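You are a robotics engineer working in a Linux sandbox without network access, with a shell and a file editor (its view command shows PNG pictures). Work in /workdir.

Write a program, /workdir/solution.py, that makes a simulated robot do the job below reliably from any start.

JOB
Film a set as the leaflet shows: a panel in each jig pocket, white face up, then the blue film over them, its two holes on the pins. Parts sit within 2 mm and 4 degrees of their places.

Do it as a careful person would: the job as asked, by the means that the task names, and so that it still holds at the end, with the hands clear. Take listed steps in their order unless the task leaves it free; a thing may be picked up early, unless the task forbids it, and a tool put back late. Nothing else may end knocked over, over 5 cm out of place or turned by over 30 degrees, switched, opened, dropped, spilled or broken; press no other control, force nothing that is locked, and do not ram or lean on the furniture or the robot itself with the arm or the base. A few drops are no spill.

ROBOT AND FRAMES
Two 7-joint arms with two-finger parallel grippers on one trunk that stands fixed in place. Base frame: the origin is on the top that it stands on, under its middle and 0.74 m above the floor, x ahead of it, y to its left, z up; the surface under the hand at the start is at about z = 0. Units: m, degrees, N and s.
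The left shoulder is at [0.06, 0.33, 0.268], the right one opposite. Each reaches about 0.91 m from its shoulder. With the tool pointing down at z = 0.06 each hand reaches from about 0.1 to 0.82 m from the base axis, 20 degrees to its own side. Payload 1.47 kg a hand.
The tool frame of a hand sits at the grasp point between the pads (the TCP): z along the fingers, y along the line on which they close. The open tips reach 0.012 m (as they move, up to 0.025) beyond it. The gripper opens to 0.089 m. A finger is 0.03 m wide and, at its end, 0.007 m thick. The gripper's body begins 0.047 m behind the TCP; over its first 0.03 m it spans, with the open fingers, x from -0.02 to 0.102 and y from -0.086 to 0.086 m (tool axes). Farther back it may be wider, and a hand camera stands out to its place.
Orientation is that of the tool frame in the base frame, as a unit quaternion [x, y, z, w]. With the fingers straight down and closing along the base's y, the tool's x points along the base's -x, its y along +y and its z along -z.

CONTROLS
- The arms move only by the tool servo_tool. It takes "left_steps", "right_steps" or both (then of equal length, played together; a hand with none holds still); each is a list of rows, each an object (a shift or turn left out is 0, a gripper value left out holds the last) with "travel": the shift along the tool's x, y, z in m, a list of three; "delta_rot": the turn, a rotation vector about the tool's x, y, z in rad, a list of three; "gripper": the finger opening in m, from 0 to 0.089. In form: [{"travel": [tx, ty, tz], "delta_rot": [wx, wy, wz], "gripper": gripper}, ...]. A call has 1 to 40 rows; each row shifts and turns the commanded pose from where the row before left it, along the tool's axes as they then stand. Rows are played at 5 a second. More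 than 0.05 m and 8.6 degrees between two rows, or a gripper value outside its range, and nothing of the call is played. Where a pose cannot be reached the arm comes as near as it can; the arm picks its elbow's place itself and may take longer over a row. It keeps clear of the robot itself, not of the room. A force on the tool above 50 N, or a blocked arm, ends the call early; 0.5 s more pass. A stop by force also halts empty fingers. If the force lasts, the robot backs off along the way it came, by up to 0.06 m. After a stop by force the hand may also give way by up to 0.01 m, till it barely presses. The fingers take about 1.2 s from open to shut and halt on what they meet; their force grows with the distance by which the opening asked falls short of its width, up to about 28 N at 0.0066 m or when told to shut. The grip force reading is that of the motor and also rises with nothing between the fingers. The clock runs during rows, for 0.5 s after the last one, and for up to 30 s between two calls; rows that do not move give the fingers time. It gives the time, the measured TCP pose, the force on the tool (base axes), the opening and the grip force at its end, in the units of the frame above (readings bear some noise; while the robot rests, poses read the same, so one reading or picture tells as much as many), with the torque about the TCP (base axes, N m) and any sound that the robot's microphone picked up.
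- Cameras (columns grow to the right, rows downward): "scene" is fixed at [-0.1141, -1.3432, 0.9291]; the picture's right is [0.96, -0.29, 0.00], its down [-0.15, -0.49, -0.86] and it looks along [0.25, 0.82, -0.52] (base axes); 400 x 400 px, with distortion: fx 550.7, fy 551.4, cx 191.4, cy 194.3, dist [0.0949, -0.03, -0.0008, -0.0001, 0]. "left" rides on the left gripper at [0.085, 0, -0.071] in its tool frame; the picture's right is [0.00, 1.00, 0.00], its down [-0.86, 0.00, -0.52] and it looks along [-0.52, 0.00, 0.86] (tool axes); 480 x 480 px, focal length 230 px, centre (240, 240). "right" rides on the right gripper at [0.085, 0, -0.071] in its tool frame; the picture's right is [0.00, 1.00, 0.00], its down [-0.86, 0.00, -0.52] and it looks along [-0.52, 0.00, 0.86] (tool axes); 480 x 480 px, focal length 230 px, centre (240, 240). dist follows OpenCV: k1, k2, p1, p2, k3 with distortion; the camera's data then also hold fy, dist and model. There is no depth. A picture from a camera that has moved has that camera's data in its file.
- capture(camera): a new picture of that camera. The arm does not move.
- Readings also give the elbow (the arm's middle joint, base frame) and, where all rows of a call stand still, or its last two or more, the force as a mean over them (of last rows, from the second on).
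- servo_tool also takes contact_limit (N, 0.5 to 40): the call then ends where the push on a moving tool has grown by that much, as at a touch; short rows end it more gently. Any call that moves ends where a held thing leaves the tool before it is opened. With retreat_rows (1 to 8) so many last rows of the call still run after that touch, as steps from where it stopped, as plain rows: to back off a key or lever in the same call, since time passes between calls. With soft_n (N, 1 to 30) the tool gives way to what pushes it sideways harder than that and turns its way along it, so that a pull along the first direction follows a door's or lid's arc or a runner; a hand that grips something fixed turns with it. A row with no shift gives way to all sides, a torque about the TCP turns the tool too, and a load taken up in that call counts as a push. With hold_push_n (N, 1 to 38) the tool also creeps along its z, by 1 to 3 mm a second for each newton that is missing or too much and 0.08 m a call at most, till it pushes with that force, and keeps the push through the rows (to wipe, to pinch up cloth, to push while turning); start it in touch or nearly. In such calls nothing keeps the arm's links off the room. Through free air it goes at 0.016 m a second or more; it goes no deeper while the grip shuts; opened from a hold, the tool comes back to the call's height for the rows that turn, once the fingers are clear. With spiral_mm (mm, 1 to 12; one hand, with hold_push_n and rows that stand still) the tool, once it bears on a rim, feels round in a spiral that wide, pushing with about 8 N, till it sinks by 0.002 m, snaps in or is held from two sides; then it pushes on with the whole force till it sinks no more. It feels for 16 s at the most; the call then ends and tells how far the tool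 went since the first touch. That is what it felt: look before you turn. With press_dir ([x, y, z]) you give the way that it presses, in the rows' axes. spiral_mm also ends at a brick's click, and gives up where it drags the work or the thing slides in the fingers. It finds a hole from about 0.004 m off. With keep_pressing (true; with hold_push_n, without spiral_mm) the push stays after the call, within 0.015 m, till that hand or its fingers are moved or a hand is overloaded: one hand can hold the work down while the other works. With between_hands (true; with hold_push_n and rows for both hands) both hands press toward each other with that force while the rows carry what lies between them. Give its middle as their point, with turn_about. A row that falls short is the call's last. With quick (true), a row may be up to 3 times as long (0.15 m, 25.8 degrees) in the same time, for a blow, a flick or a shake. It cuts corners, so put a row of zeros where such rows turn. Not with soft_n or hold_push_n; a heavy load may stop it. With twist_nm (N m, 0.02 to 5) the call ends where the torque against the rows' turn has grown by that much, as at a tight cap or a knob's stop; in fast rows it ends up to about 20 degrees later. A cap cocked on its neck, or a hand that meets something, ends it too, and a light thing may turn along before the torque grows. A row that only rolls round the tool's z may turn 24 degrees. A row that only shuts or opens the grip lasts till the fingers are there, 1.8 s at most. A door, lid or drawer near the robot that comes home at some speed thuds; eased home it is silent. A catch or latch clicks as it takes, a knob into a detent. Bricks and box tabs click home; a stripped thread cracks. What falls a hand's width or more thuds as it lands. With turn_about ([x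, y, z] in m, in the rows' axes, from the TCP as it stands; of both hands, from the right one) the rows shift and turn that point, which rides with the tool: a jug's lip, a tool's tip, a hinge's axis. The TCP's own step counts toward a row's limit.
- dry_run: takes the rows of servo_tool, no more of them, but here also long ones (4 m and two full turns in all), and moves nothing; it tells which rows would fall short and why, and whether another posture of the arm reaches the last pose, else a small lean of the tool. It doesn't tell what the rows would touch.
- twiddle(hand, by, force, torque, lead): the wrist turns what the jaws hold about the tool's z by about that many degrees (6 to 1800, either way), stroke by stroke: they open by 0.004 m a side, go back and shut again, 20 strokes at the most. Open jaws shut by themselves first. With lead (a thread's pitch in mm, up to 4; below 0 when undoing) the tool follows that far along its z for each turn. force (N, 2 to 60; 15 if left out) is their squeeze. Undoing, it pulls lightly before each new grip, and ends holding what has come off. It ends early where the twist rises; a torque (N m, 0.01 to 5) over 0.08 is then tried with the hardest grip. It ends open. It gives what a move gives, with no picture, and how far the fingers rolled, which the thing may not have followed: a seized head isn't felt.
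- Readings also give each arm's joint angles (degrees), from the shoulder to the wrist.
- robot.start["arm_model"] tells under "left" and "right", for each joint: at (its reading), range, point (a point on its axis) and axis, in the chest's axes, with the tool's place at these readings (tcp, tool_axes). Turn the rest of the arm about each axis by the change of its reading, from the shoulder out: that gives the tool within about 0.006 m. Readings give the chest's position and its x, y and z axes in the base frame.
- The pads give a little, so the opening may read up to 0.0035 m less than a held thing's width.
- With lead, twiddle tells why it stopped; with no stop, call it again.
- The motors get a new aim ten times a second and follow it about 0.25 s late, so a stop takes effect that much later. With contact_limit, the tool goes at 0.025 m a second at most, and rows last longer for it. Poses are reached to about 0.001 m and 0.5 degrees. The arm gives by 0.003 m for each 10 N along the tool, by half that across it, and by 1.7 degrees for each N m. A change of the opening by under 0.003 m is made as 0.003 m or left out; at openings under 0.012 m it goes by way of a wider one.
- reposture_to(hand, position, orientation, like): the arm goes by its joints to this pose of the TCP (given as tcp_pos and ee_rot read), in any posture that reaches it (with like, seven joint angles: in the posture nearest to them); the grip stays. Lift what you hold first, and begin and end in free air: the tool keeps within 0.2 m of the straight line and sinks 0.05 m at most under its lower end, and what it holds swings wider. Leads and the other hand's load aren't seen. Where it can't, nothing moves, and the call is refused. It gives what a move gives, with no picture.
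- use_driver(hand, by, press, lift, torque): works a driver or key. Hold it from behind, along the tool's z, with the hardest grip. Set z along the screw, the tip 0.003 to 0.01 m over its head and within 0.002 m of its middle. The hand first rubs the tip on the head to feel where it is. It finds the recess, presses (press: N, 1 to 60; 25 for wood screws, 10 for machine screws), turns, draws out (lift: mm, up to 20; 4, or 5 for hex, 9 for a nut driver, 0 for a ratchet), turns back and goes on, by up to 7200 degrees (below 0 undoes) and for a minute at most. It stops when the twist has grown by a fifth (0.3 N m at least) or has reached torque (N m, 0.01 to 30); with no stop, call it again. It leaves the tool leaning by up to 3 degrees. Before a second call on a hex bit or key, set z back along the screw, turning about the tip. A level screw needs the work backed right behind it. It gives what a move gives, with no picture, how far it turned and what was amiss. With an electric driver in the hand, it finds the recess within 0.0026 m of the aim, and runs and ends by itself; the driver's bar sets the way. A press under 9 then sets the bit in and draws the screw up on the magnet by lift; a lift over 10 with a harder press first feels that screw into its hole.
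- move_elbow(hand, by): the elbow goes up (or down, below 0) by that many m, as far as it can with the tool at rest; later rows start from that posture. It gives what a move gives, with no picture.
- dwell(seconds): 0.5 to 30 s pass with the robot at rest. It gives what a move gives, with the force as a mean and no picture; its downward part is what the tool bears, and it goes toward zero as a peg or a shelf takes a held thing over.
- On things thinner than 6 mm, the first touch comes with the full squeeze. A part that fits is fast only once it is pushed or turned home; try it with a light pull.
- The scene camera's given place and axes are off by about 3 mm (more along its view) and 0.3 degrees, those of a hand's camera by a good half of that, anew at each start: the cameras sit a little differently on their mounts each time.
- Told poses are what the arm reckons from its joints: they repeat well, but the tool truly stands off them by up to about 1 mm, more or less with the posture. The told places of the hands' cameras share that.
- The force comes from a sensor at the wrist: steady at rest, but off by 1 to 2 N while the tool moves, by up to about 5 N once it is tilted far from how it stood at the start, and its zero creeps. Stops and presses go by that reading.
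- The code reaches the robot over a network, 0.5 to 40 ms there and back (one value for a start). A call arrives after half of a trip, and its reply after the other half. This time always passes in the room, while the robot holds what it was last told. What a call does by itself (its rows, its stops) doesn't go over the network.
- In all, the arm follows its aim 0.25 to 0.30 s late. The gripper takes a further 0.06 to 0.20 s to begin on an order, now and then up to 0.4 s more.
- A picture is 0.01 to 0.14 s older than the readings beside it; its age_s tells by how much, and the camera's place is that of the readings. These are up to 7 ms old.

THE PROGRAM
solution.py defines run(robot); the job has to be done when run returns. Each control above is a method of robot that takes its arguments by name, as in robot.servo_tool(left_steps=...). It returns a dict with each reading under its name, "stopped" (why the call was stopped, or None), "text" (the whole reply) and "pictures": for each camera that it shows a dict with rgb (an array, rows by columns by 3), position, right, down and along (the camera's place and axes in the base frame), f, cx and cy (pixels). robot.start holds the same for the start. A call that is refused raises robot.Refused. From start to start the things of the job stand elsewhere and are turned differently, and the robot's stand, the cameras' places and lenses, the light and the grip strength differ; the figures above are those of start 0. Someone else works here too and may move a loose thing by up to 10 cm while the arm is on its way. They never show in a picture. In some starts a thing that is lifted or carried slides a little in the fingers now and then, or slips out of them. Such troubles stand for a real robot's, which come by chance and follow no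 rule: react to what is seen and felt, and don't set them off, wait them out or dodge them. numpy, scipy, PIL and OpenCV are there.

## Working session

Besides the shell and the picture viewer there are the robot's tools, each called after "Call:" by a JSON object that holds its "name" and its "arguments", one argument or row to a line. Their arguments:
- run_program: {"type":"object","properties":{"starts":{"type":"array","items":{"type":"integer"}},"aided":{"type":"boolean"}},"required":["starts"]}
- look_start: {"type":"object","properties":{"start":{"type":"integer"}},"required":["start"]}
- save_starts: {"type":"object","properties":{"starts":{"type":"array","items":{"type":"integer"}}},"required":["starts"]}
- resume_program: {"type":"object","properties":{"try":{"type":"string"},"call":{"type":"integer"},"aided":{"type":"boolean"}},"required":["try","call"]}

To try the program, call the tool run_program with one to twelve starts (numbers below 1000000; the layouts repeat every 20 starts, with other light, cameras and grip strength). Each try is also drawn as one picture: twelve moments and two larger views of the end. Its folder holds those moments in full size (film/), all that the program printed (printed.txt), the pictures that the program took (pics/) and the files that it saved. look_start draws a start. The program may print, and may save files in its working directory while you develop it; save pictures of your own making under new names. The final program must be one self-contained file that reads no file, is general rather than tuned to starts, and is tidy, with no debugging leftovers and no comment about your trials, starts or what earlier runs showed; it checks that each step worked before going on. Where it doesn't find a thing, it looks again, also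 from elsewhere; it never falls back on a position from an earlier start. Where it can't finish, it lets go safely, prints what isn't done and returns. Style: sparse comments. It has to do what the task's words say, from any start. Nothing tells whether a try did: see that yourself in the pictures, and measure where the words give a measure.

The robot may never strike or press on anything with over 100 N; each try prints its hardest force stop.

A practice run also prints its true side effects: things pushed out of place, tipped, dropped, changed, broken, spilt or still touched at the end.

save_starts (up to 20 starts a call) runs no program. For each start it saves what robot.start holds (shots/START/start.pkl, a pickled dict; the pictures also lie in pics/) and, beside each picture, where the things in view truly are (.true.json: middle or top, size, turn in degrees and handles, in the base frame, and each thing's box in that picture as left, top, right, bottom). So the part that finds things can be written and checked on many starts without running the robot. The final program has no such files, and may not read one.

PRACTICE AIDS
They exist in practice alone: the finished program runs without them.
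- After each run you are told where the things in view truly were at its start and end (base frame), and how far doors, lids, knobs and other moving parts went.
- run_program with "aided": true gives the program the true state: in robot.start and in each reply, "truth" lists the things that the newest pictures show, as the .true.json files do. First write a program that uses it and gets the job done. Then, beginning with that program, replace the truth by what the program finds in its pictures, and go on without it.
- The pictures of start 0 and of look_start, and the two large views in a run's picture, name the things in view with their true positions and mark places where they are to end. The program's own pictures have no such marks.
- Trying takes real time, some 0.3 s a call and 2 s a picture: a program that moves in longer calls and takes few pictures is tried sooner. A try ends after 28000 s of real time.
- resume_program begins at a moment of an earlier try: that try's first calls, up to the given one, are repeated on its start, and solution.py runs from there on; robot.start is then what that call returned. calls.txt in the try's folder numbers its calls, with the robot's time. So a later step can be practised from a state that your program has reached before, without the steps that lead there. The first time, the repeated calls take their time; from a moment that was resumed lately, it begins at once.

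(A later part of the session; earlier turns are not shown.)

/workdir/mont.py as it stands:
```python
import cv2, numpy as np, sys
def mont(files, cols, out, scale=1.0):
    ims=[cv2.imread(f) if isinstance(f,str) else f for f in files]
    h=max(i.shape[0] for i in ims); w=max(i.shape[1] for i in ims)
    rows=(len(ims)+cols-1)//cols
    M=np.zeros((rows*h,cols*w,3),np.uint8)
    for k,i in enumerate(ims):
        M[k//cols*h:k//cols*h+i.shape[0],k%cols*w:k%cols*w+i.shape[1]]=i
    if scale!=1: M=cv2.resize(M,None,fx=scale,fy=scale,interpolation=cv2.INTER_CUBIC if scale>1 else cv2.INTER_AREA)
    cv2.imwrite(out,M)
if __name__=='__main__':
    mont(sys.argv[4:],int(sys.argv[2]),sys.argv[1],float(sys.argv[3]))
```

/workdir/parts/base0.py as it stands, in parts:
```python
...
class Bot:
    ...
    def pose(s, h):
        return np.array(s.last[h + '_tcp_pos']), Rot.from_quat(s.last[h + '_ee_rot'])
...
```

```bash
cd /workdir; cat runs/005_start6/printed.txt | grep -v "^right_\|chest"
```

```text
right go [ 0.35 -0.3   0.3 ] err [-0.6 -0.7  0. ] 0.5 None [62.9, -52.2, -37.6, 136.0, -28.9, 89.5, -142.5] []
 [300. 200.  80.] err [-0.5 -0.9 -0.2] [ 0.34 -0.34  0.  ] None
zero [300. 200.  80.] err [-0.4 -0.5 -0.4] [0.   0.11 0.11] None
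zero [300. 200.  80.] err [-0.4 -0.4 -0.4] [0.   0.11 0.11] None
zero [300. 200.  80.] err [-0.4 -0.4 -0.4] [0.11 0.11 0.11] None
away [330. 200.  80.] err [ 0.4 -0.3 -0.5] [0.11 0.23 0.  ] None
back [300. 200.  80.] err [ 0.  -0.2 -0.7] [ 0.   -0.11  0.  ] None
away [270. 200.  80.] err [ 0.3 -0.3 -0.4] [ 0.   -0.11  0.11] None
back [300. 200.  80.] err [ 0.8 -0.4  0.2] [0.11 0.23 0.11] None
away [330. 200.  80.] err [ 0.4 -0.2 -0.3] [0.11 0.23 0.11] None
back [300. 200.  80.] err [ 0.7 -0.2 -0.4] [0.   0.   0.11] None
away [300. 200. 110.] err [ 0.1 -0.3 -0.1] [0.   0.   0.11] None
back [300. 200.  80.] err [-0.1 -0.2  0. ] [0.11 0.23 0.11] None
away [300. 200. 110.] err [ 0.2 -0.5 -0.3] [ 0.   -0.11  0.11] None
back [300. 200.  80.] err [-0.3 -0.1  0.2] [0.11 0.23 0.11] None
away [300. 230.  80.] err [-0.3 -0.8 -0.2] [-0.11  0.    0.  ] None
back [300. 200.  80.] err [-0.2 -1.1 -0.4] [0.23 0.11 0.11] None
tiny [300.2 200.   80. ] err [-0.7 -0.8 -0.6] [0.   0.11 0.11] None
tiny [300.4 200.   80. ] err [ 0.6 -0.4 -0.3] [0.   0.11 0.11] None
tiny [300.6 200.   80. ] err [ 0.3 -0.4 -0.3] [0.11 0.11 0.11] None
tiny [300.8 200.   80. ] err [ 0.1 -0.4 -0.3] [0.   0.11 0.11] None
tiny [301. 200.  80.] err [-0.1 -0.4 -0.3] [0.   0.11 0.11] None
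tiny [301.2 200.   80. ] err [-0.3 -0.4 -0.3] [0.   0.11 0.11] None
tiny [301.4 200.   80. ] err [-0.5 -0.4 -0.3] [0.   0.11 0.11] None
z1 [301.4 200.   79. ] err [ 0.5 -1.2 -0.5] [0.11 0.11 0.11] None
z1 [301.4 200.   78. ] err [ 0.3 -1.  -0.6] [0.11 0.11 0.11] None
z1 [301.4 200.   77. ] err [ 0.2 -1.  -0.5] [0.11 0.11 0.11] None
z1 [301.4 200.   76. ] err [ 0.1 -1.   0.4] [0.11 0.11 0.11] None
z1 [301.4 200.   75. ] err [ 0.3 -0.9  0.2] [0.   0.11 0.  ] None
z5 [301.4 200.   70. ] err [ 0.7 -0.8 -0.4] [0.   0.11 0.11] None
z5 [301.4 200.   65. ] err [ 0.3 -1.   0. ] [0.   0.11 0.11] None
z5 [301.4 200.   60. ] err [ 0.3 -0.9 -0.1] [0.   0.11 0.11] None
roll [301.4 200.   60. ] err [ 0.4 -0.9 -0.1] [0.2  0.11 0.11] None
roll [301.4 200.   60. ] err [ 0.3 -0.9 -0.1] [-0.29  0.    0.11] None
roll [301.4 200.   60. ] err [ 0.3 -0.8 -0.2] [-0.09  0.    0.11] None
roll [301.4 200.   60. ] err [ 0.3 -0.8 -0.1] [0.11 0.   0.11] None
{'stopped': None, 'text': 'left hand would fall short: row 1, 2 (row 1: joint 1 at its end (1 is at the shoulder); short by 0.131 m and 0.0 degrees; no clear posture reaches the last pose from here)', 'left hand would fall short': 'row 1, 2 (row 1: joint 1 at its end (1 is at the shoulder); short by 0.131 m and 0.0 degrees; no clear posture reaches the last pose from here)', 'pictures': {}}
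clock: 35.8
left_tcp_pos: [0.3015, 0.1995, 0.0598]
left_ee_rot: [0.0, 1.0, -0.006, -0.001]
left_force: [0.1, -0.1, 0.2]
left_ft_torque: [0.02, 0.02, 0.0]
left_gripper_width: 0.0888
left_gripper_force: 0.1
left_joint angles: [46.6, -19.4, -22.0, 167.7, -12.7, 30.8, -143.3]
left_elbow: [0.0388, 0.3808, 0.561]
left hand out of reach, approached as far as the arm can: row 1
clock: 39.8
left_tcp_pos: [0.3001, 0.1996, 0.2006]
left_ee_rot: [1.0, 0.0, -0.001, -0.001]
left_force: [0.2, -0.2, 0.3]
left_ft_torque: [0.02, 0.04, 0.0]
left_gripper_width: 0.0888
left_gripper_force: 0.1
left_joint angles: [12.9, -40.2, 14.1, 154.9, 9.9, 64.9, 19.5]
left_elbow: [-0.089, 0.3511, 0.5252]
```

```bash
cd /workdir; python3 - <<'E'
import pickle
for i in range(20):
    s=pickle.load(open(f'shots/{i}/start.pkl','rb'))['pictures']
    print(i,[(c,s[c]['f'],s[c]['cx'],s[c].get('dist'),s[c]['rgb'].shape) for c in ('left','right')])
E
python3 mont.py v/a.png 5 0.8 shots/{0..19}/pics/000_right.png
```

```text
0 [('left', 230.2, 240.0, None, (480, 480, 3)), ('right', 230.2, 240.0, None, (480, 480, 3))]
1 [('left', 230.2, 240.0, None, (480, 480, 3)), ('right', 230.2, 240.0, None, (480, 480, 3))]
2 [('left', 230.2, 240.0, None, (480, 480, 3)), ('right', 230.2, 240.0, None, (480, 480, 3))]
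3 [('left', 230.2, 240.0, None, (480, 480, 3)), ('right', 230.2, 240.0, None, (480, 480, 3))]
4 [('left', 230.2, 240.0, None, (480, 480, 3)), ('right', 230.2, 240.0, None, (480, 480, 3))]
5 [('left', 230.2, 240.0, None, (480, 480, 3)), ('right', 230.2, 240.0, None, (480, 480, 3))]
6 [('left', 230.2, 240.0, None, (480, 480, 3)), ('right', 230.2, 240.0, None, (480, 480, 3))]
7 [('left', 230.2, 240.0, None, (480, 480, 3)), ('right', 230.2, 240.0, None, (480, 480, 3))]
8 [('left', 230.2, 240.0, None, (480, 480, 3)), ('right', 230.2, 240.0, None, (480, 480, 3))]
9 [('left', 230.2, 240.0, None, (480, 480, 3)), ('right', 230.2, 240.0, None, (480, 480, 3))]
10 [('left', 230.2, 240.0, None, (480, 480, 3)), ('right', 230.2, 240.0, None, (480, 480, 3))]
11 [('left', 230.2, 240.0, None, (480, 480, 3)), ('right', 230.2, 240.0, None, (480, 480, 3))]
12 [('left', 230.2, 240.0, None, (480, 480, 3)), ('right', 230.2, 240.0, None, (480, 480, 3))]
13 [('left', 230.2, 240.0, None, (480, 480, 3)), ('right', 230.2, 240.0, None, (480, 480, 3))]
14 [('left', 230.2, 240.0, None, (480, 480, 3)), ('right', 230.2, 240.0, None, (480, 480, 3))]
15 [('left', 230.2, 240.0, None, (480, 480, 3)), ('right', 230.2, 240.0, None, (480, 480, 3))]
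16 [('left', 230.2, 240.0, None, (480, 480, 3)), ('right', 230.2, 240.0, None, (480, 480, 3))]
17 [('left', 230.2, 240.0, None, (480, 480, 3)), ('right', 230.2, 240.0, None, (480, 480, 3))]
18 [('left', 230.2, 240.0, None, (480, 480, 3)), ('right', 230.2, 240.0, None, (480, 480, 3))]
19 [('left', 230.2, 240.0, None, (480, 480, 3)), ('right', 230.2, 240.0, None, (480, 480, 3))]
```

View /workdir/v/a.png

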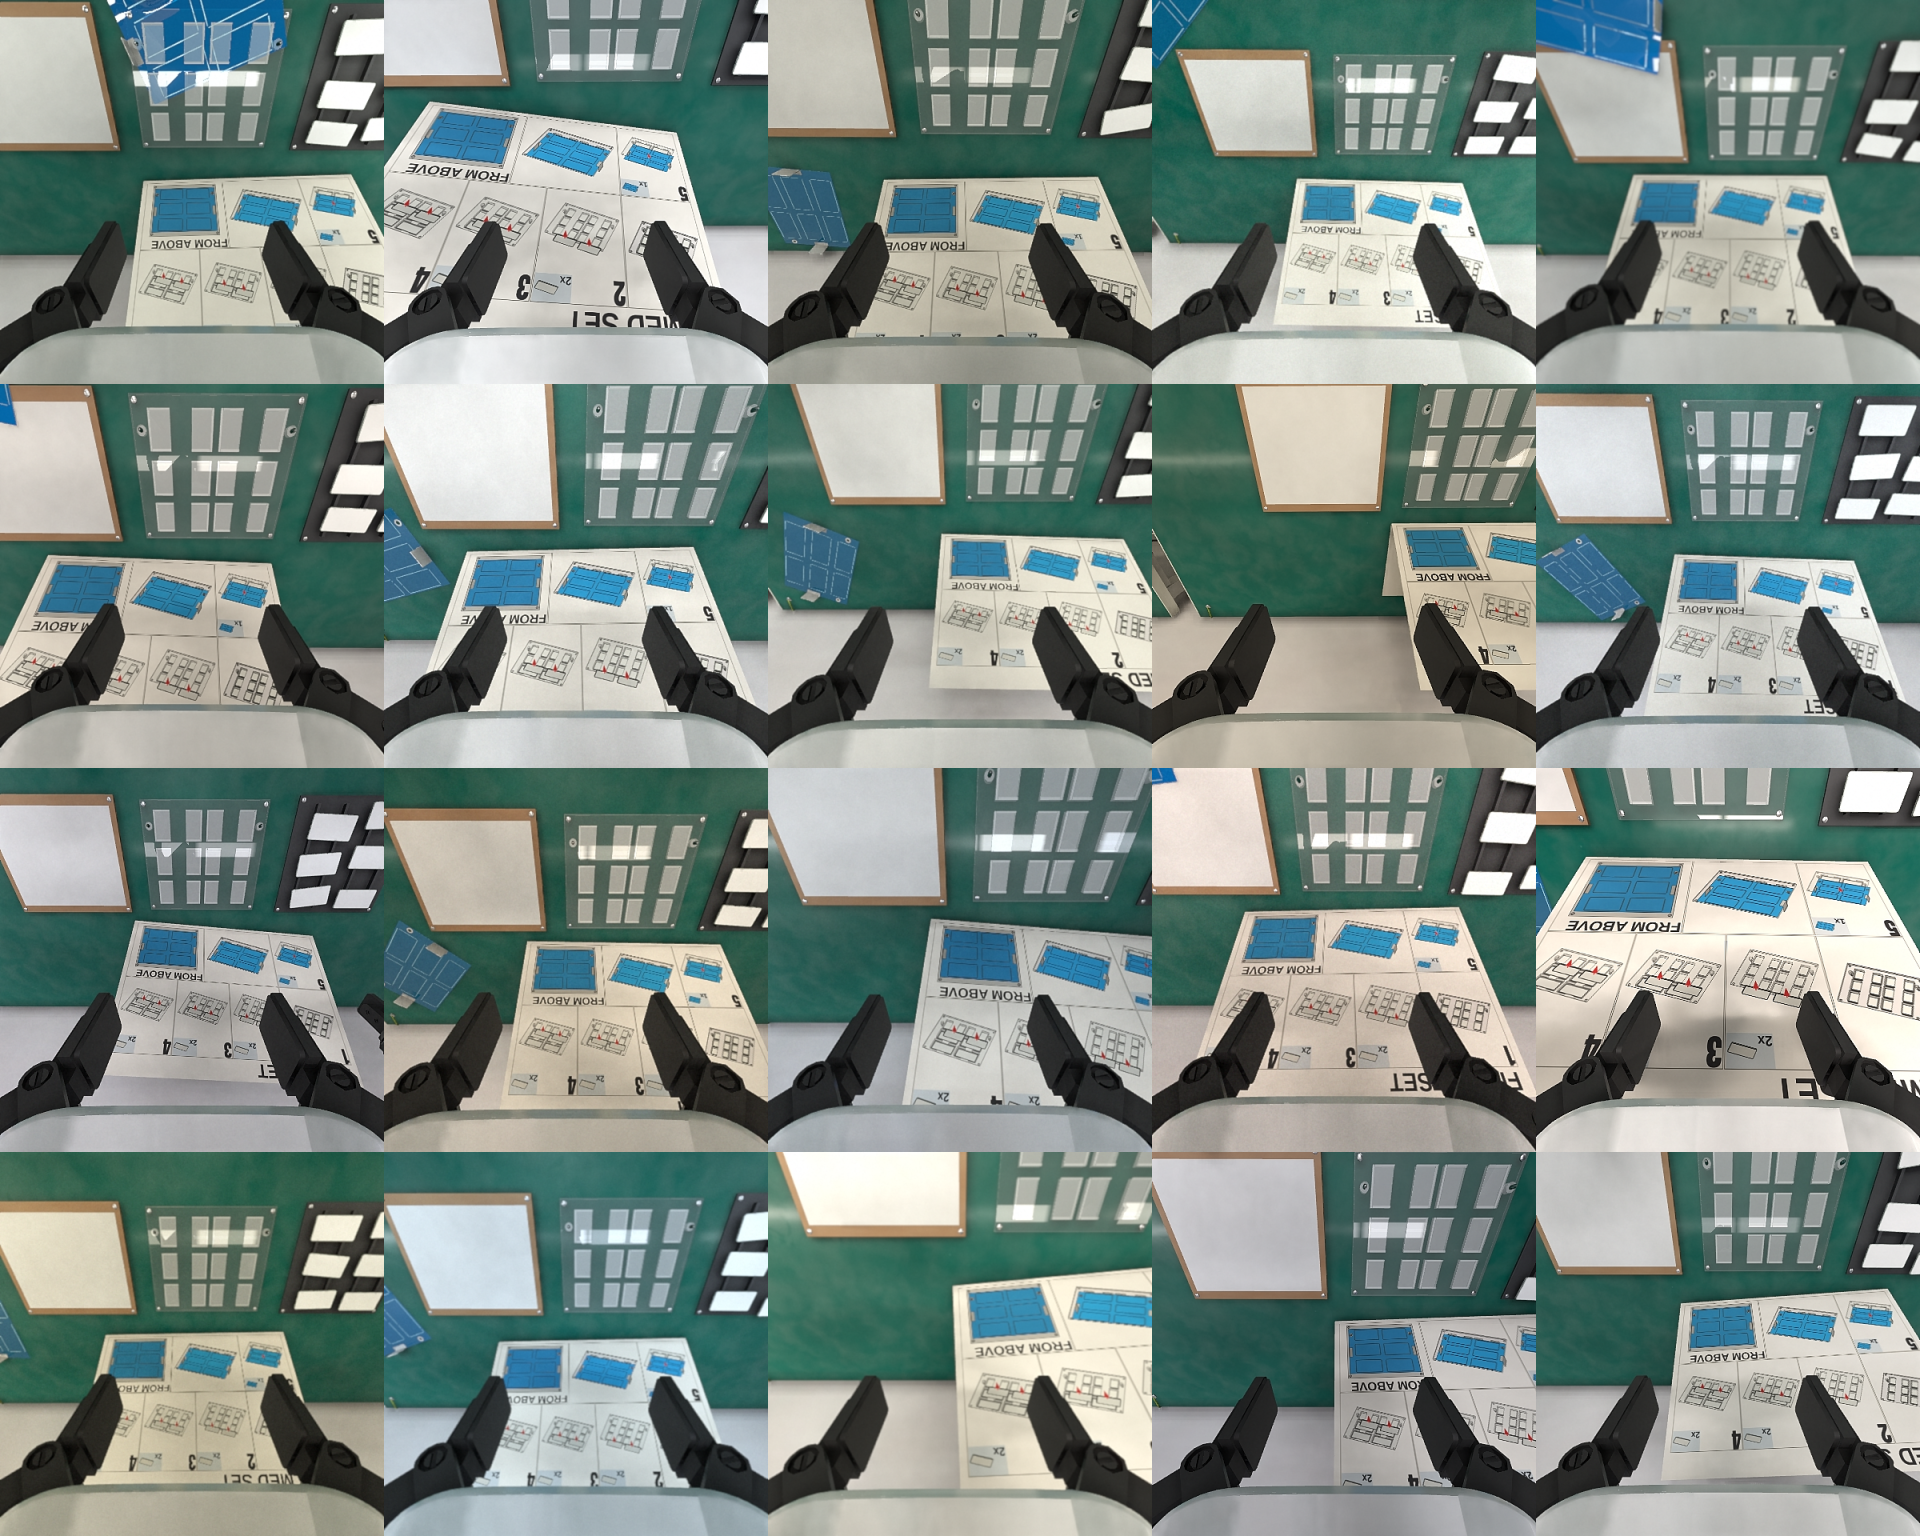

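```bash
cd /workdir; cat > parts/view.py <<'E'
"""Lays six light panels into the jig's pockets, then the blue film over them on the jig's pins."""
import cv2
import numpy as np
from scipy.ndimage import gaussian_filter1d
from scipy.optimize import least_squares
from scipy.spatial.transform import Rotation as Rot

UP = np.array([0.0, 0.0, 1.0])


def turn(yaw):
    return Rot.from_euler('z', yaw, degrees=True)


def down(yaw=0.0, pitch=0.0, roll=0.0):
    """Tool orientation with the fingers down; at yaw 0 the camera is on the robot's side."""
    return turn(yaw) * Rot.from_quat([0, 1, 0, 0]) * Rot.from_euler('YX', [pitch, roll], degrees=True)


def wrap(angle, period=360.0):
    return (angle + period / 2) % period - period / 2


def place(pose, points):
    """Points of a level thing at pose (x, y, z, yaw), in the base frame."""
    return turn(pose[3]).apply(points) + np.asarray(pose[:3])


def tip_reach(opening):
    """How far the fingertips stand out beyond the TCP."""
    return np.sqrt(0.0539 ** 2 - (opening / 2 - 0.0095) ** 2) - 0.0287


def box_corners(xs, ys, zs):
    return np.array([[x, y, z] for x in xs for y in ys for z in zs], float)


class View:
    """A hand camera's picture. `mount` corrects the told camera: shift in mm, turn in degrees."""

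    def __init__(self, reply, hand, mount=np.zeros(6)):
        pic = reply['pictures'][hand]
        self.rgb = np.ascontiguousarray(pic['rgb'][:, :, :3])
        self.grey = self.rgb.min(axis=2).astype(np.float32)
        self.f, self.centre = pic['f'], np.array([pic['cx'], pic['cy']]) - 0.5
        self.told = np.array(pic['position'], float), np.array([pic['right'], pic['down'], pic['along']], float)
        self.tcp = np.array(reply[hand + '_tcp_pos'])
        self.rot = Rot.from_quat(reply[hand + '_ee_rot'])
        self.opening = reply[hand + '_gripper_width']
        self.set_mount(mount)
        self.free = self.unhidden()

    def set_mount(self, mount):
        position, axes = self.told
        self.pos = position + mount[:3] @ axes / 1000
        self.axes = Rot.from_rotvec(mount[3:], degrees=True).as_matrix().T @ axes

    def project(self, points):
        local = (np.asarray(points) - self.pos) @ self.axes.T
        return self.centre + self.f * local[..., :2] / np.maximum(local[..., 2:], 1e-4)

    def ray(self, pixel):
        flat = (np.asarray(pixel, float) - self.centre) / self.f
        return np.concatenate([flat, np.ones_like(flat[..., :1])], axis=-1) @ self.axes

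    def on_plane(self, pixel, z):
        ray = self.ray(pixel)
        return self.pos + ray * (z - self.pos[2]) / np.minimum(ray[..., 2:], -1e-3)

    def outline(self, points):
        """Mask of the pixels that the convex hull of some points covers."""
        mask = np.zeros(self.grey.shape, np.uint8)
        hull = cv2.convexHull(np.clip(self.project(points), -5000, 5000).round().astype(np.int32))
        return cv2.fillConvexPoly(mask, hull, 1) > 0

    def unhidden(self):
        half, tip = self.opening / 2, tip_reach(self.opening)
        hidden = np.zeros(self.grey.shape, bool)
        hidden[392:] = True
        for side in (-1, 1):
            for ys, zs in (((half - 0.003, half + 0.010), (tip - 0.05, tip + 0.002)),
                           ((half - 0.003, half + 0.016), (tip - 0.05, tip - 0.015)),
                           ((half - 0.003, half + 0.024), (tip - 0.06, tip - 0.035)),
                           ((half, 0.09), (tip - 0.075, tip - 0.055))):
                part = box_corners((-0.017, 0.018), side * np.array(ys), zs)
                hidden |= self.outline(self.tcp + self.rot.apply(part))
        return (~hidden).astype(np.float32)

    def sample(self, image, points):
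        pixels = self.project(points).astype(np.float32)
        return cv2.remap(image, pixels[..., 0], pixels[..., 1], cv2.INTER_LINEAR)


class Grid:
    """A level raster in the base frame: rows run along its x, columns along its y."""

    def __init__(self, pose, half, cell):
        self.pose, self.cell = np.array(pose, float), cell
        self.middle = np.round(np.array(half) / cell)
        rows, cols = np.indices((2 * self.middle + 1).astype(int))
        self.points = self.at(rows.ravel(), cols.ravel()).reshape(*rows.shape, 3)

    def at(self, row, col):
        return place(self.pose, np.stack([row - self.middle[0], col - self.middle[1], 0 * row], axis=-1) * self.cell)


def find_edges(view, image, points, normals, reach, least, free=None):
    """Seeks a fall in brightness along each normal: which have one, its pixel and its direction there."""
    count = 31
    offsets = np.linspace(-reach, reach, count)
    lines = points[:, None] + normals[:, None] * offsets[None, :, None]
    along = np.cross(normals, UP)[:, None] * 0.0008
    profile = np.mean([view.sample(image, lines + k * along) for k in (-1, 0, 1)], axis=0)
    seen = view.sample(view.free if free is None else free, lines).min(axis=1) > 0.99
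    fall = -gaussian_filter1d(profile, 1.5, axis=1, order=1, mode='nearest')
    peak = fall.argmax(axis=1)
    weight = np.maximum(fall - 0.5 * fall.max(axis=1, keepdims=True), 0) + 1e-9
    weight *= np.abs(np.arange(count) - peak[:, None]) <= 6
    found = points + normals * (weight @ offsets / weight.sum(axis=1))[:, None]
    good = seen & (peak > 1) & (peak < count - 2) & (profile[:, :4].mean(axis=1) - profile[:, -4:].mean(axis=1) > least)
    pixels = view.project(found)
    tangent = view.project(found + along[:, 0]) - pixels
    across = tangent[:, ::-1] * [1, -1] / (np.linalg.norm(tangent, axis=1, keepdims=True) + 1e-9)
    return good, pixels, across


def rectangle_edges(half_x, half_y, margin, spacing):
    """Points along the four sides of a level rectangle, with their outward normals."""
    points, normals = [], []
    for axis, (out, length) in enumerate(((half_x, half_y), (half_y, half_x))):
        for side in (-1, 1):
            for s in np.linspace(margin - length, length - margin, int(2 * (length - margin) / spacing) + 1):
                point, normal = np.zeros(3), np.zeros(3)
                point[axis], point[1 - axis], normal[axis] = side * out, s, side
                points.append(point)
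                normals.append(normal)
    return np.array(points), np.array(normals)
E
cat > t1.py <<'E'
exec(open('parts/view.py').read())
import pickle
from mont import mont
for i in range(0,20,2):
    s=pickle.load(open(f'shots/{i}/start.pkl','rb'))
    print([np.round(Rot.from_quat(s[h+'_ee_rot']).inv().apply(s['pictures'][h]['position']-np.array(s[h+'_tcp_pos']))*1000,1) for h in('left','right')])
def V(run,n,h='right'):
    p,r=pickle.load(open(f'runs/{run}/{n}.pkl','rb')); r['pictures']={h:p}; return View(r,h)
vs=[V('003_start6',f'jig{i}') for i in range(5)]+[V('004_start6',n) for n in ['low1','low2','w80']]
def model(g,view,pose):
    px,py,hx,hy,gap,zt,zf,zb,zb2=g
    P=[];N=[];K=[]
    for r in(-1,0,1):
        for c in(-1,1):
            for b in(-1,1):
                p,n=rectangle_edges(0.0228,0.0142,0.004,0.004)
                q=p/[0.0228,0.0142,1]*[hx,(hy-gap)/2,0]+[r*px,c*py+b*(hy+gap)/2,0]
                P.append(q);N.append(n);K.append(n[:,1]*b<-.5)
    P,N,K=map(np.concatenate,(P,N,K))
    P=place(pose,P);N=turn(pose[3]).apply(N)
    face=((view.pos-P)*N).sum(1)>0
    P[:,2]+=np.where(face,np.where(K,zb2,zb),np.where(K,zf,zt))
    return P,N,face
g0=np.array([.0555,.0465,.0228,.042,.0135,.0135,.012,.005,.005]);x=np.r_[g0*1000,350,-20,0,np.zeros(6)]
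for it in range(3):
    obs=[]
    for v in vs:
        v.set_mount(x[12:]);P,N,F=model(x[:9]/1000,v,[x[9]/1000,x[10]/1000,0,x[11]])
        good,pix,ac=find_edges(v,v.grey,P,N,0.0025 if it==0 else 0.0018,20)
        obs.append((good,pix,ac,F))
    def res(x):
        o=[]
        for v,(good,pix,ac,F) in zip(vs,obs):
            v.set_mount(x[12:]);P,N,F=model(x[:9]/1000,v,[x[9]/1000,x[10]/1000,0,x[11]])
            o.append(((v.project(P)-pix)*ac).sum(1)[good])
        return np.concatenate(o+[x[12:15]/1.5,x[15:]/.2,[(x[6]-12)*100]])
    r=least_squares(res,x,loss='cauchy',f_scale=.4);x=r.x
    print(np.round(x,2),len(r.fun),np.median(abs(r.fun)))
ims=[]
for v,(good,pix,ac,F) in zip(vs,obs):
    im=cv2.resize(v.rgb[:,:,::-1]*np.where(v.free>0,1,.5)[...,None]+np.where(v.free>0,0,60)[...,None],None,fx=1.4,fy=1.4).astype(np.uint8)
    P,N,F=model(x[:9]/1000,v,[x[9]/1000,x[10]/1000,0,x[11]]);e=((v.project(P)-pix)*ac).sum(1)
    print(np.median(abs(e[good&F])),np.median(abs(e[good&~F])))
    for p,ee in zip(pix[good],e[good]): cv2.circle(im,tuple(((p+.5)*1.4).astype(int)),1,(0,0,255) if abs(ee)>.6 else (0,255,255),-1)
    ims.append(im[:620])
mont([ims[i] for i in (0,1,3,4,5,7)],3,'v/a.png')
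E
time python3 t1.py
```

```text
[array([ 83.9,  -0.2, -70.9]), array([ 85.2,   0.8, -70.3])]
[array([ 83.8,   0.4, -71.4]), array([ 85.1,   0.6, -70.3])]
[array([ 83.9,   0.4, -70.7]), array([ 85.2,   0.4, -70.5])]
[array([ 84. ,  -0. , -70.6]), array([ 85. ,   0.4, -70.5])]
[array([ 83.7,  -0.1, -70.9]), array([ 86.2,   0.4, -69.7])]
[array([ 83.4,   0.2, -70.9]), array([ 85.2,   0.4, -70.5])]
[array([ 83.6,   0.2, -70.9]), array([ 85.4,   0.4, -70.3])]
[array([ 83.8,  -0.1, -70.7]), array([ 85.2,   0.4, -70.2])]
[array([ 83.9,   0.4, -70.7]), array([ 84.8,   0.7, -70.4])]
[array([ 83.8,   0. , -70.7]), array([ 85.2,   0.5, -70.2])]Traceback (most recent call last):
  File "/workdir/t1.py", line 9, in <module>
    vs=[V('003_start6',f'jig{i}') for i in range(5)]+[V('004_start6',n) for n in ['low1','low2','w80']]
        ~^^^^^^^^^^^^^^^^^^^^^^^^
  File "/workdir/t1.py", line 8, in V
    p,r=pickle.load(open(f'runs/{run}/{n}.pkl','rb')); r['pictures']={h:p}; return View(r,h)
                                                                                   ~~~~^^^^^
  File "<string>", line 47, in __init__
KeyError: 'right_tcp_pos'

real	0m0.554s
user	0m0.539s
sys	0m0.108s
```

View /workdir/v/a.png

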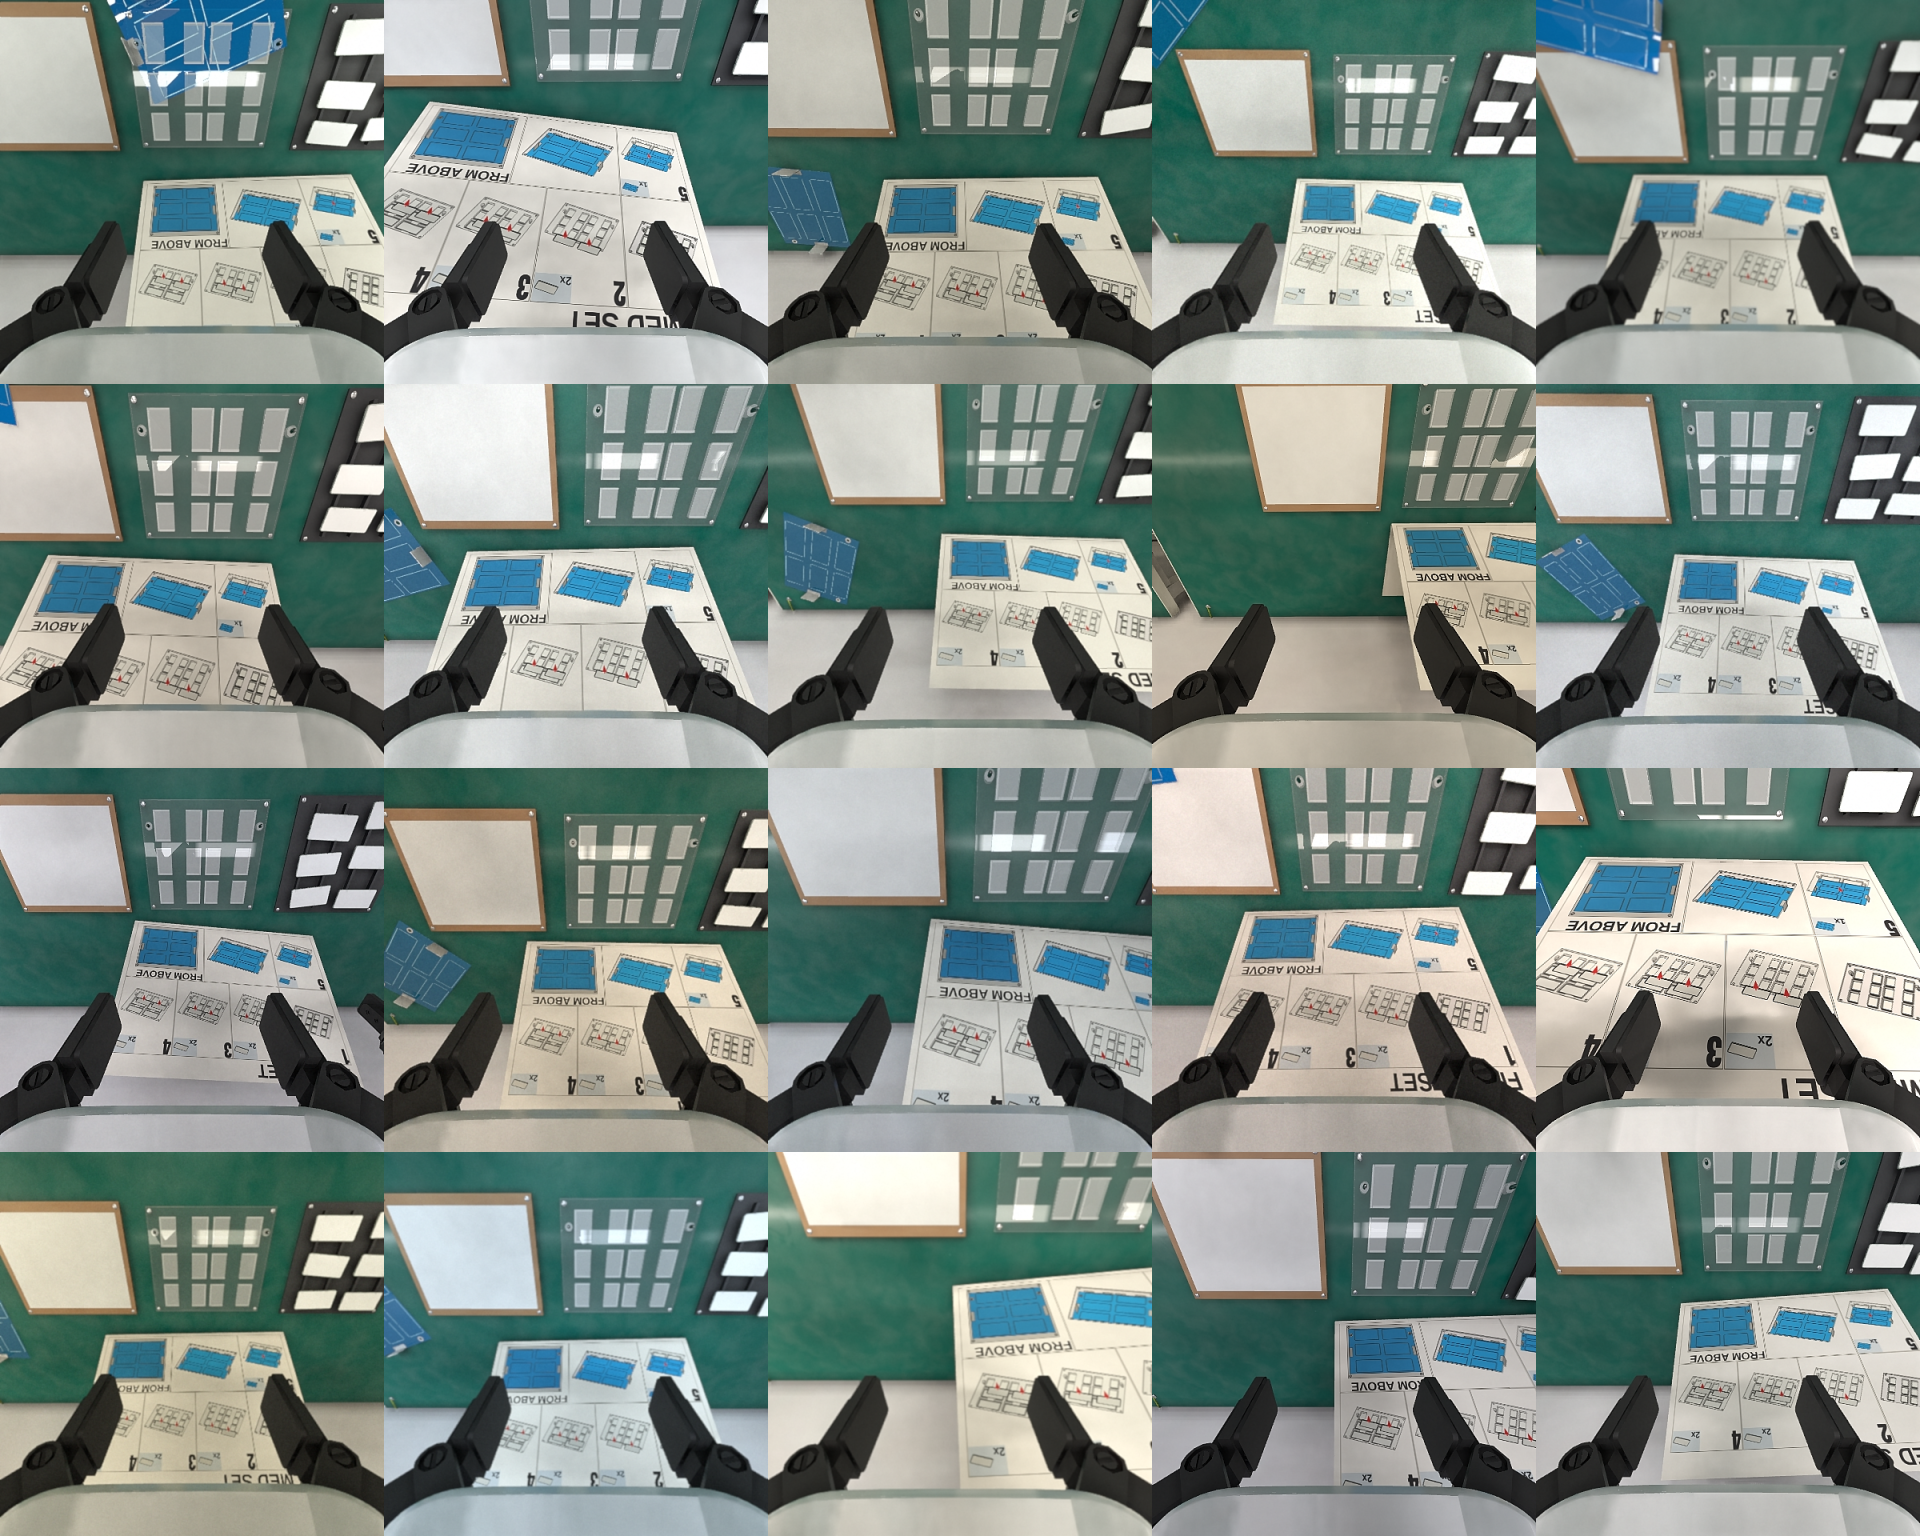

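```bash
cd /workdir; python3 - <<'E'
import pickle
print(pickle.load(open('runs/003_start6/jig0.pkl','rb'))[1].keys())
s=open('parts/view.py').read()
s=s.replace('''    def __init__(self, reply, hand, mount=np.zeros(6)):
        pic = reply['pictures'][hand]
''','''    def __init__(self, pic, opening, mount=np.zeros(6)):
''').replace('''        self.tcp = np.array(reply[hand + '_tcp_pos'])
        self.rot = Rot.from_quat(reply[hand + '_ee_rot'])
        self.opening = reply[hand + '_gripper_width']
''','''        self.rot = Rot.from_matrix(self.told[1].T @ CAMERA_AXES)
        self.tcp = self.told[0] - self.rot.apply(CAMERA_PLACE)
        self.opening = opening
''').replace('''UP = np.array([0.0, 0.0, 1.0])
''','''UP = np.array([0.0, 0.0, 1.0])
CAMERA_PLACE = np.array([0.085, 0.0, -0.071])
CAMERA_AXES = np.array([[0, 1, 0], [-0.8563, 0, -0.5165], [-0.5165, 0, 0.8563]])
''')
open('parts/view.py','w').write(s)
s=open('t1.py').read()
s=s.replace("r['pictures']={h:p}; return View(r,h)","return View(p,0.08 if n=='w80' else 0.089)").replace("range(0,20,2)","range(0)")
open('t1.py','w').write(s)
E
time python3 t1.py
```

```text
dict_keys(['stopped', 'text', 'taken', 'truth'])
[ 5.5790e+01  4.6310e+01  2.2460e+01  4.1750e+01  1.4180e+01  1.3720e+01
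  1.2000e+01  4.9900e+00  5.4000e+00  3.4954e+02 -1.8910e+01  4.0000e-01
  5.0000e-02  4.5000e-01 -9.5000e-01  1.6000e-01  2.4000e-01 -1.0000e-01] 1976 0.4138548730639597
[ 5.5930e+01  4.6280e+01  2.2440e+01  4.1780e+01  1.4100e+01  1.3850e+01
  1.2000e+01  5.1500e+00  5.5400e+00  3.4965e+02 -1.8930e+01  4.2000e-01
  1.0000e-02  5.1000e-01 -1.1300e+00  1.2000e-01  2.3000e-01 -1.2000e-01] 2120 0.4189794726240124
[ 5.5910e+01  4.6270e+01  2.2440e+01  4.1780e+01  1.4150e+01  1.3740e+01
  1.2000e+01  5.0700e+00  5.0200e+00  3.4963e+02 -1.8980e+01  4.2000e-01
  3.0000e-02  4.0000e-01 -1.0200e+00  1.0000e-01  2.2000e-01 -1.1000e-01] 2138 0.39947285688720624
0.5421365026618845 0.24397756802998327
0.6642687186599329 0.5450417216807868
0.7348830002511265 0.7971822655397679
0.2381771444002318 0.3016666344482663
0.6312847414695355 0.37367877280674777
0.5212202238061516 0.2868257557217173
0.568156670564886 0.4410413359120178
0.26998160824055434 0.27533819964749356
real	0m5.068s
user	0m9.170s
sys	0m0.136s
```

View /workdir/v/a.png

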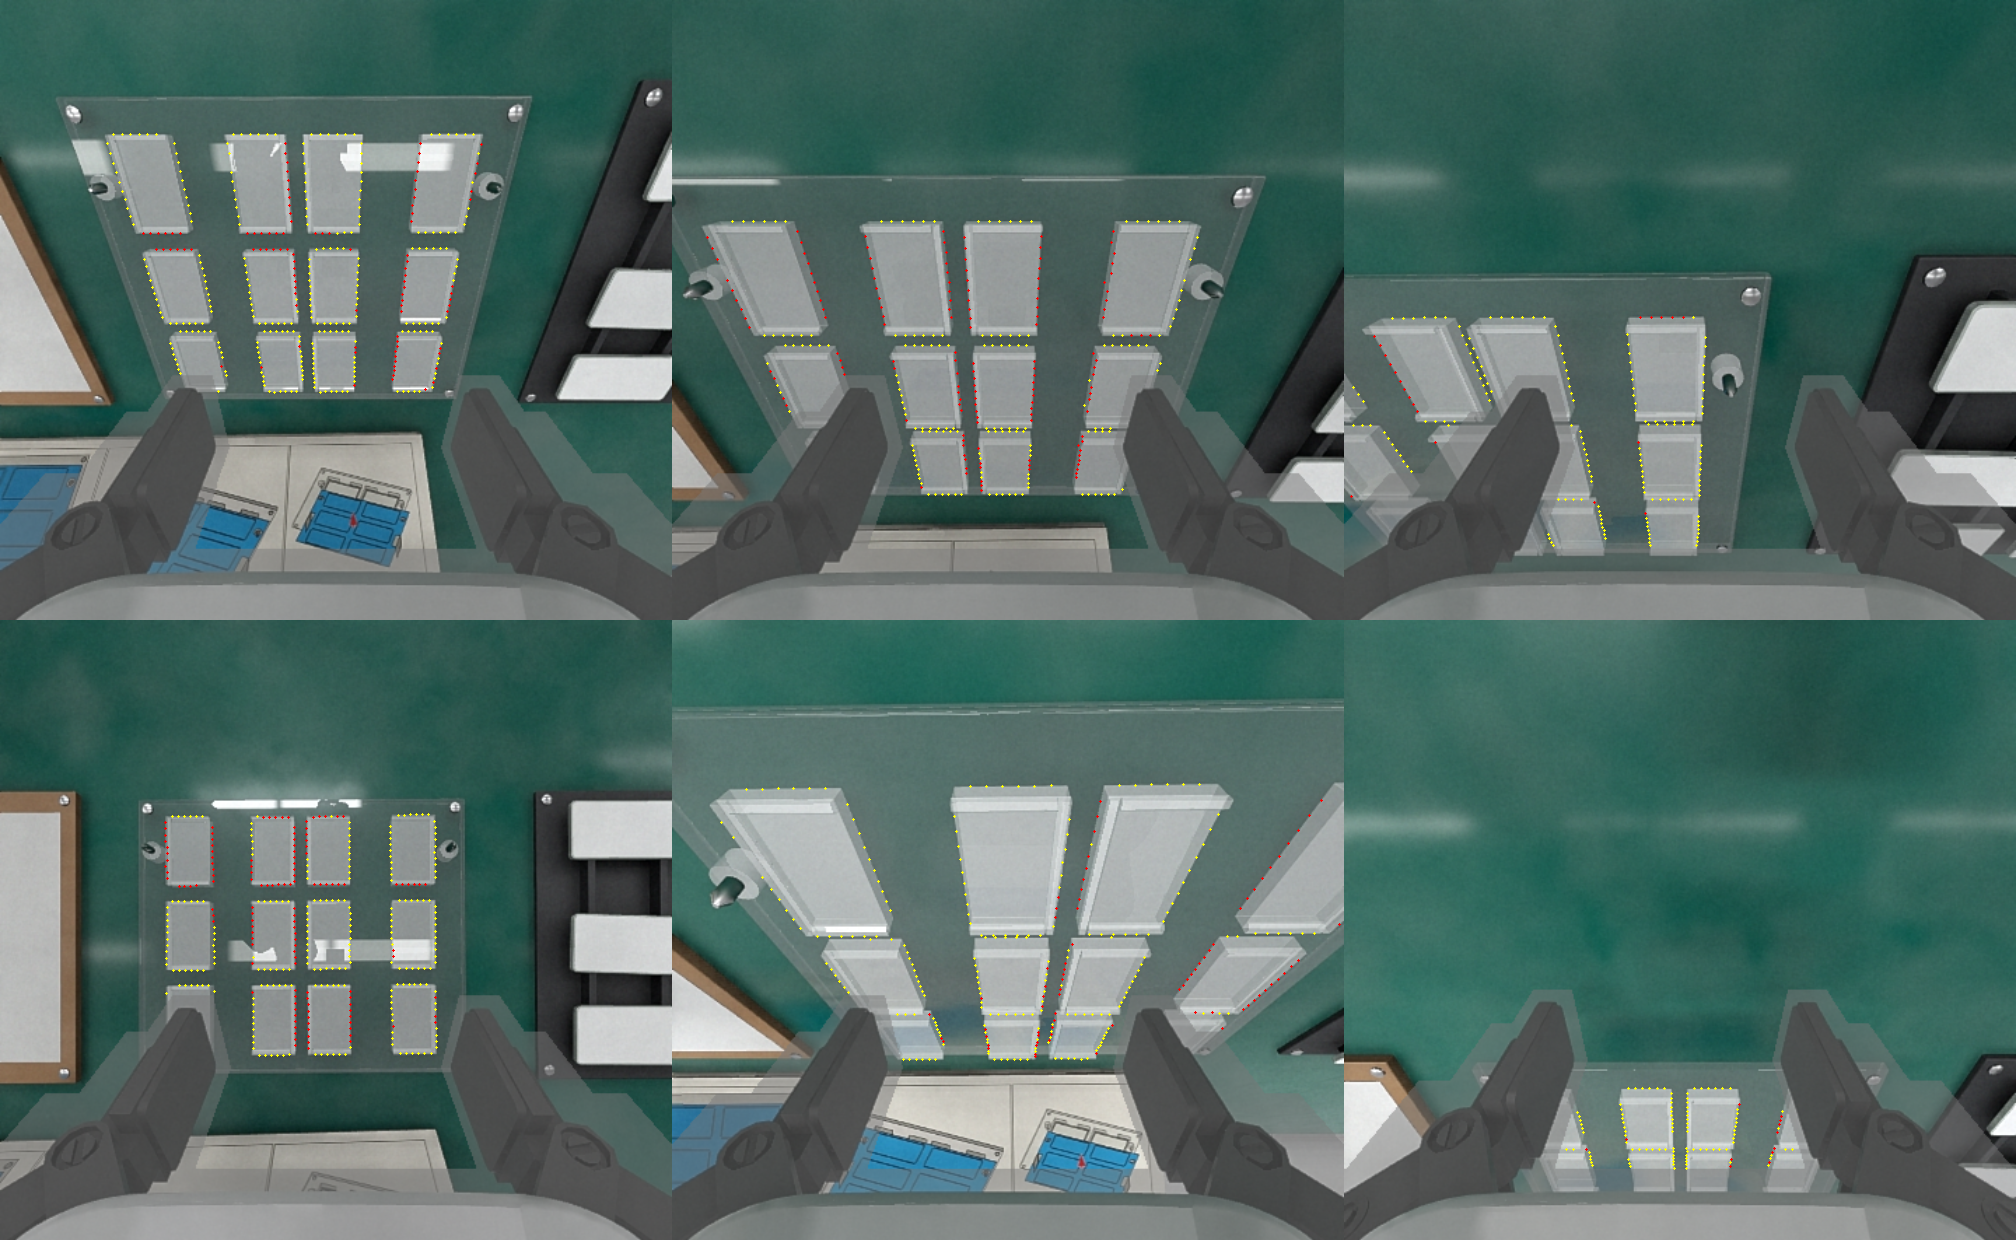

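```bash
cd /workdir; cat > t2.py <<'E'
exec(open('t1.py').read().split("g0=np")[0])
np.set_printoptions(suppress=True,linewidth=200)
n=len(vs)
x=np.r_[55.8,46.3,22.5,41.8,14,13.7,12,5,5,np.tile([0,.4,-1,.1,.2,-.1],n)];pose=[.3496,-.019,0,.42]
for it in range(3):
    obs=[]
    for k,v in enumerate(vs):
        v.set_mount(x[9+6*k:15+6*k]);P,N,F=model(x[:9]/1000,v,pose)
        good,pix,ac=find_edges(v,v.grey,P,N,0.002,20)
        obs.append((good,pix,ac,F))
    def res(x,split=False):
        o=[]
        for k,(v,(good,pix,ac,F)) in enumerate(zip(vs,obs)):
            v.set_mount(x[9+6*k:15+6*k]);P,N,F=model(x[:9]/1000,v,pose)
            o.append(((v.project(P)-pix)*ac).sum(1)[good])
        if split: return o
        m=x[9:].reshape(-1,6)
        return np.concatenate(o+[((m-m.mean(0))/[.5,.5,.5,.1,.1,.1]*.5).ravel(),[(x[6]-12)*100]])
    r=least_squares(res,x,loss='soft_l1',f_scale=.3);x=r.x
print(np.round(x[:9],2),np.median(abs(r.fun)));print(np.round(x[9:].reshape(-1,6),2));print([np.round(np.median(abs(o)),2) for o in res(x,True)])
E
time python3 t2.py
```

```text
[55.92 46.53 22.52 41.94 14.21 14.44 12.    5.98  5.74] 0.171888862434748
[[ 1.2   0.46 -1.74  0.08 -0.15 -0.16]
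 [ 1.54  0.75 -1.79  0.14 -0.11 -0.19]
 [ 1.12  0.97 -1.7   0.05 -0.02 -0.17]
 [ 1.11  0.45 -2.11  0.08 -0.03 -0.19]
 [ 2.14  0.26 -1.88  0.05 -0.18 -0.2 ]
 [ 0.31  0.86 -1.49  0.06 -0.07 -0.15]
 [ 0.45  1.12 -1.75  0.05 -0.09 -0.2 ]
 [ 0.9   0.85 -1.74  0.08 -0.11 -0.15]]
[np.float64(0.19), np.float64(0.17), np.float64(0.17), np.float64(0.16), np.float64(0.29), np.float64(0.13), np.float64(0.16), np.float64(0.12)]
real	0m6.037s
user	0m7.653s
sys	0m0.060s
```

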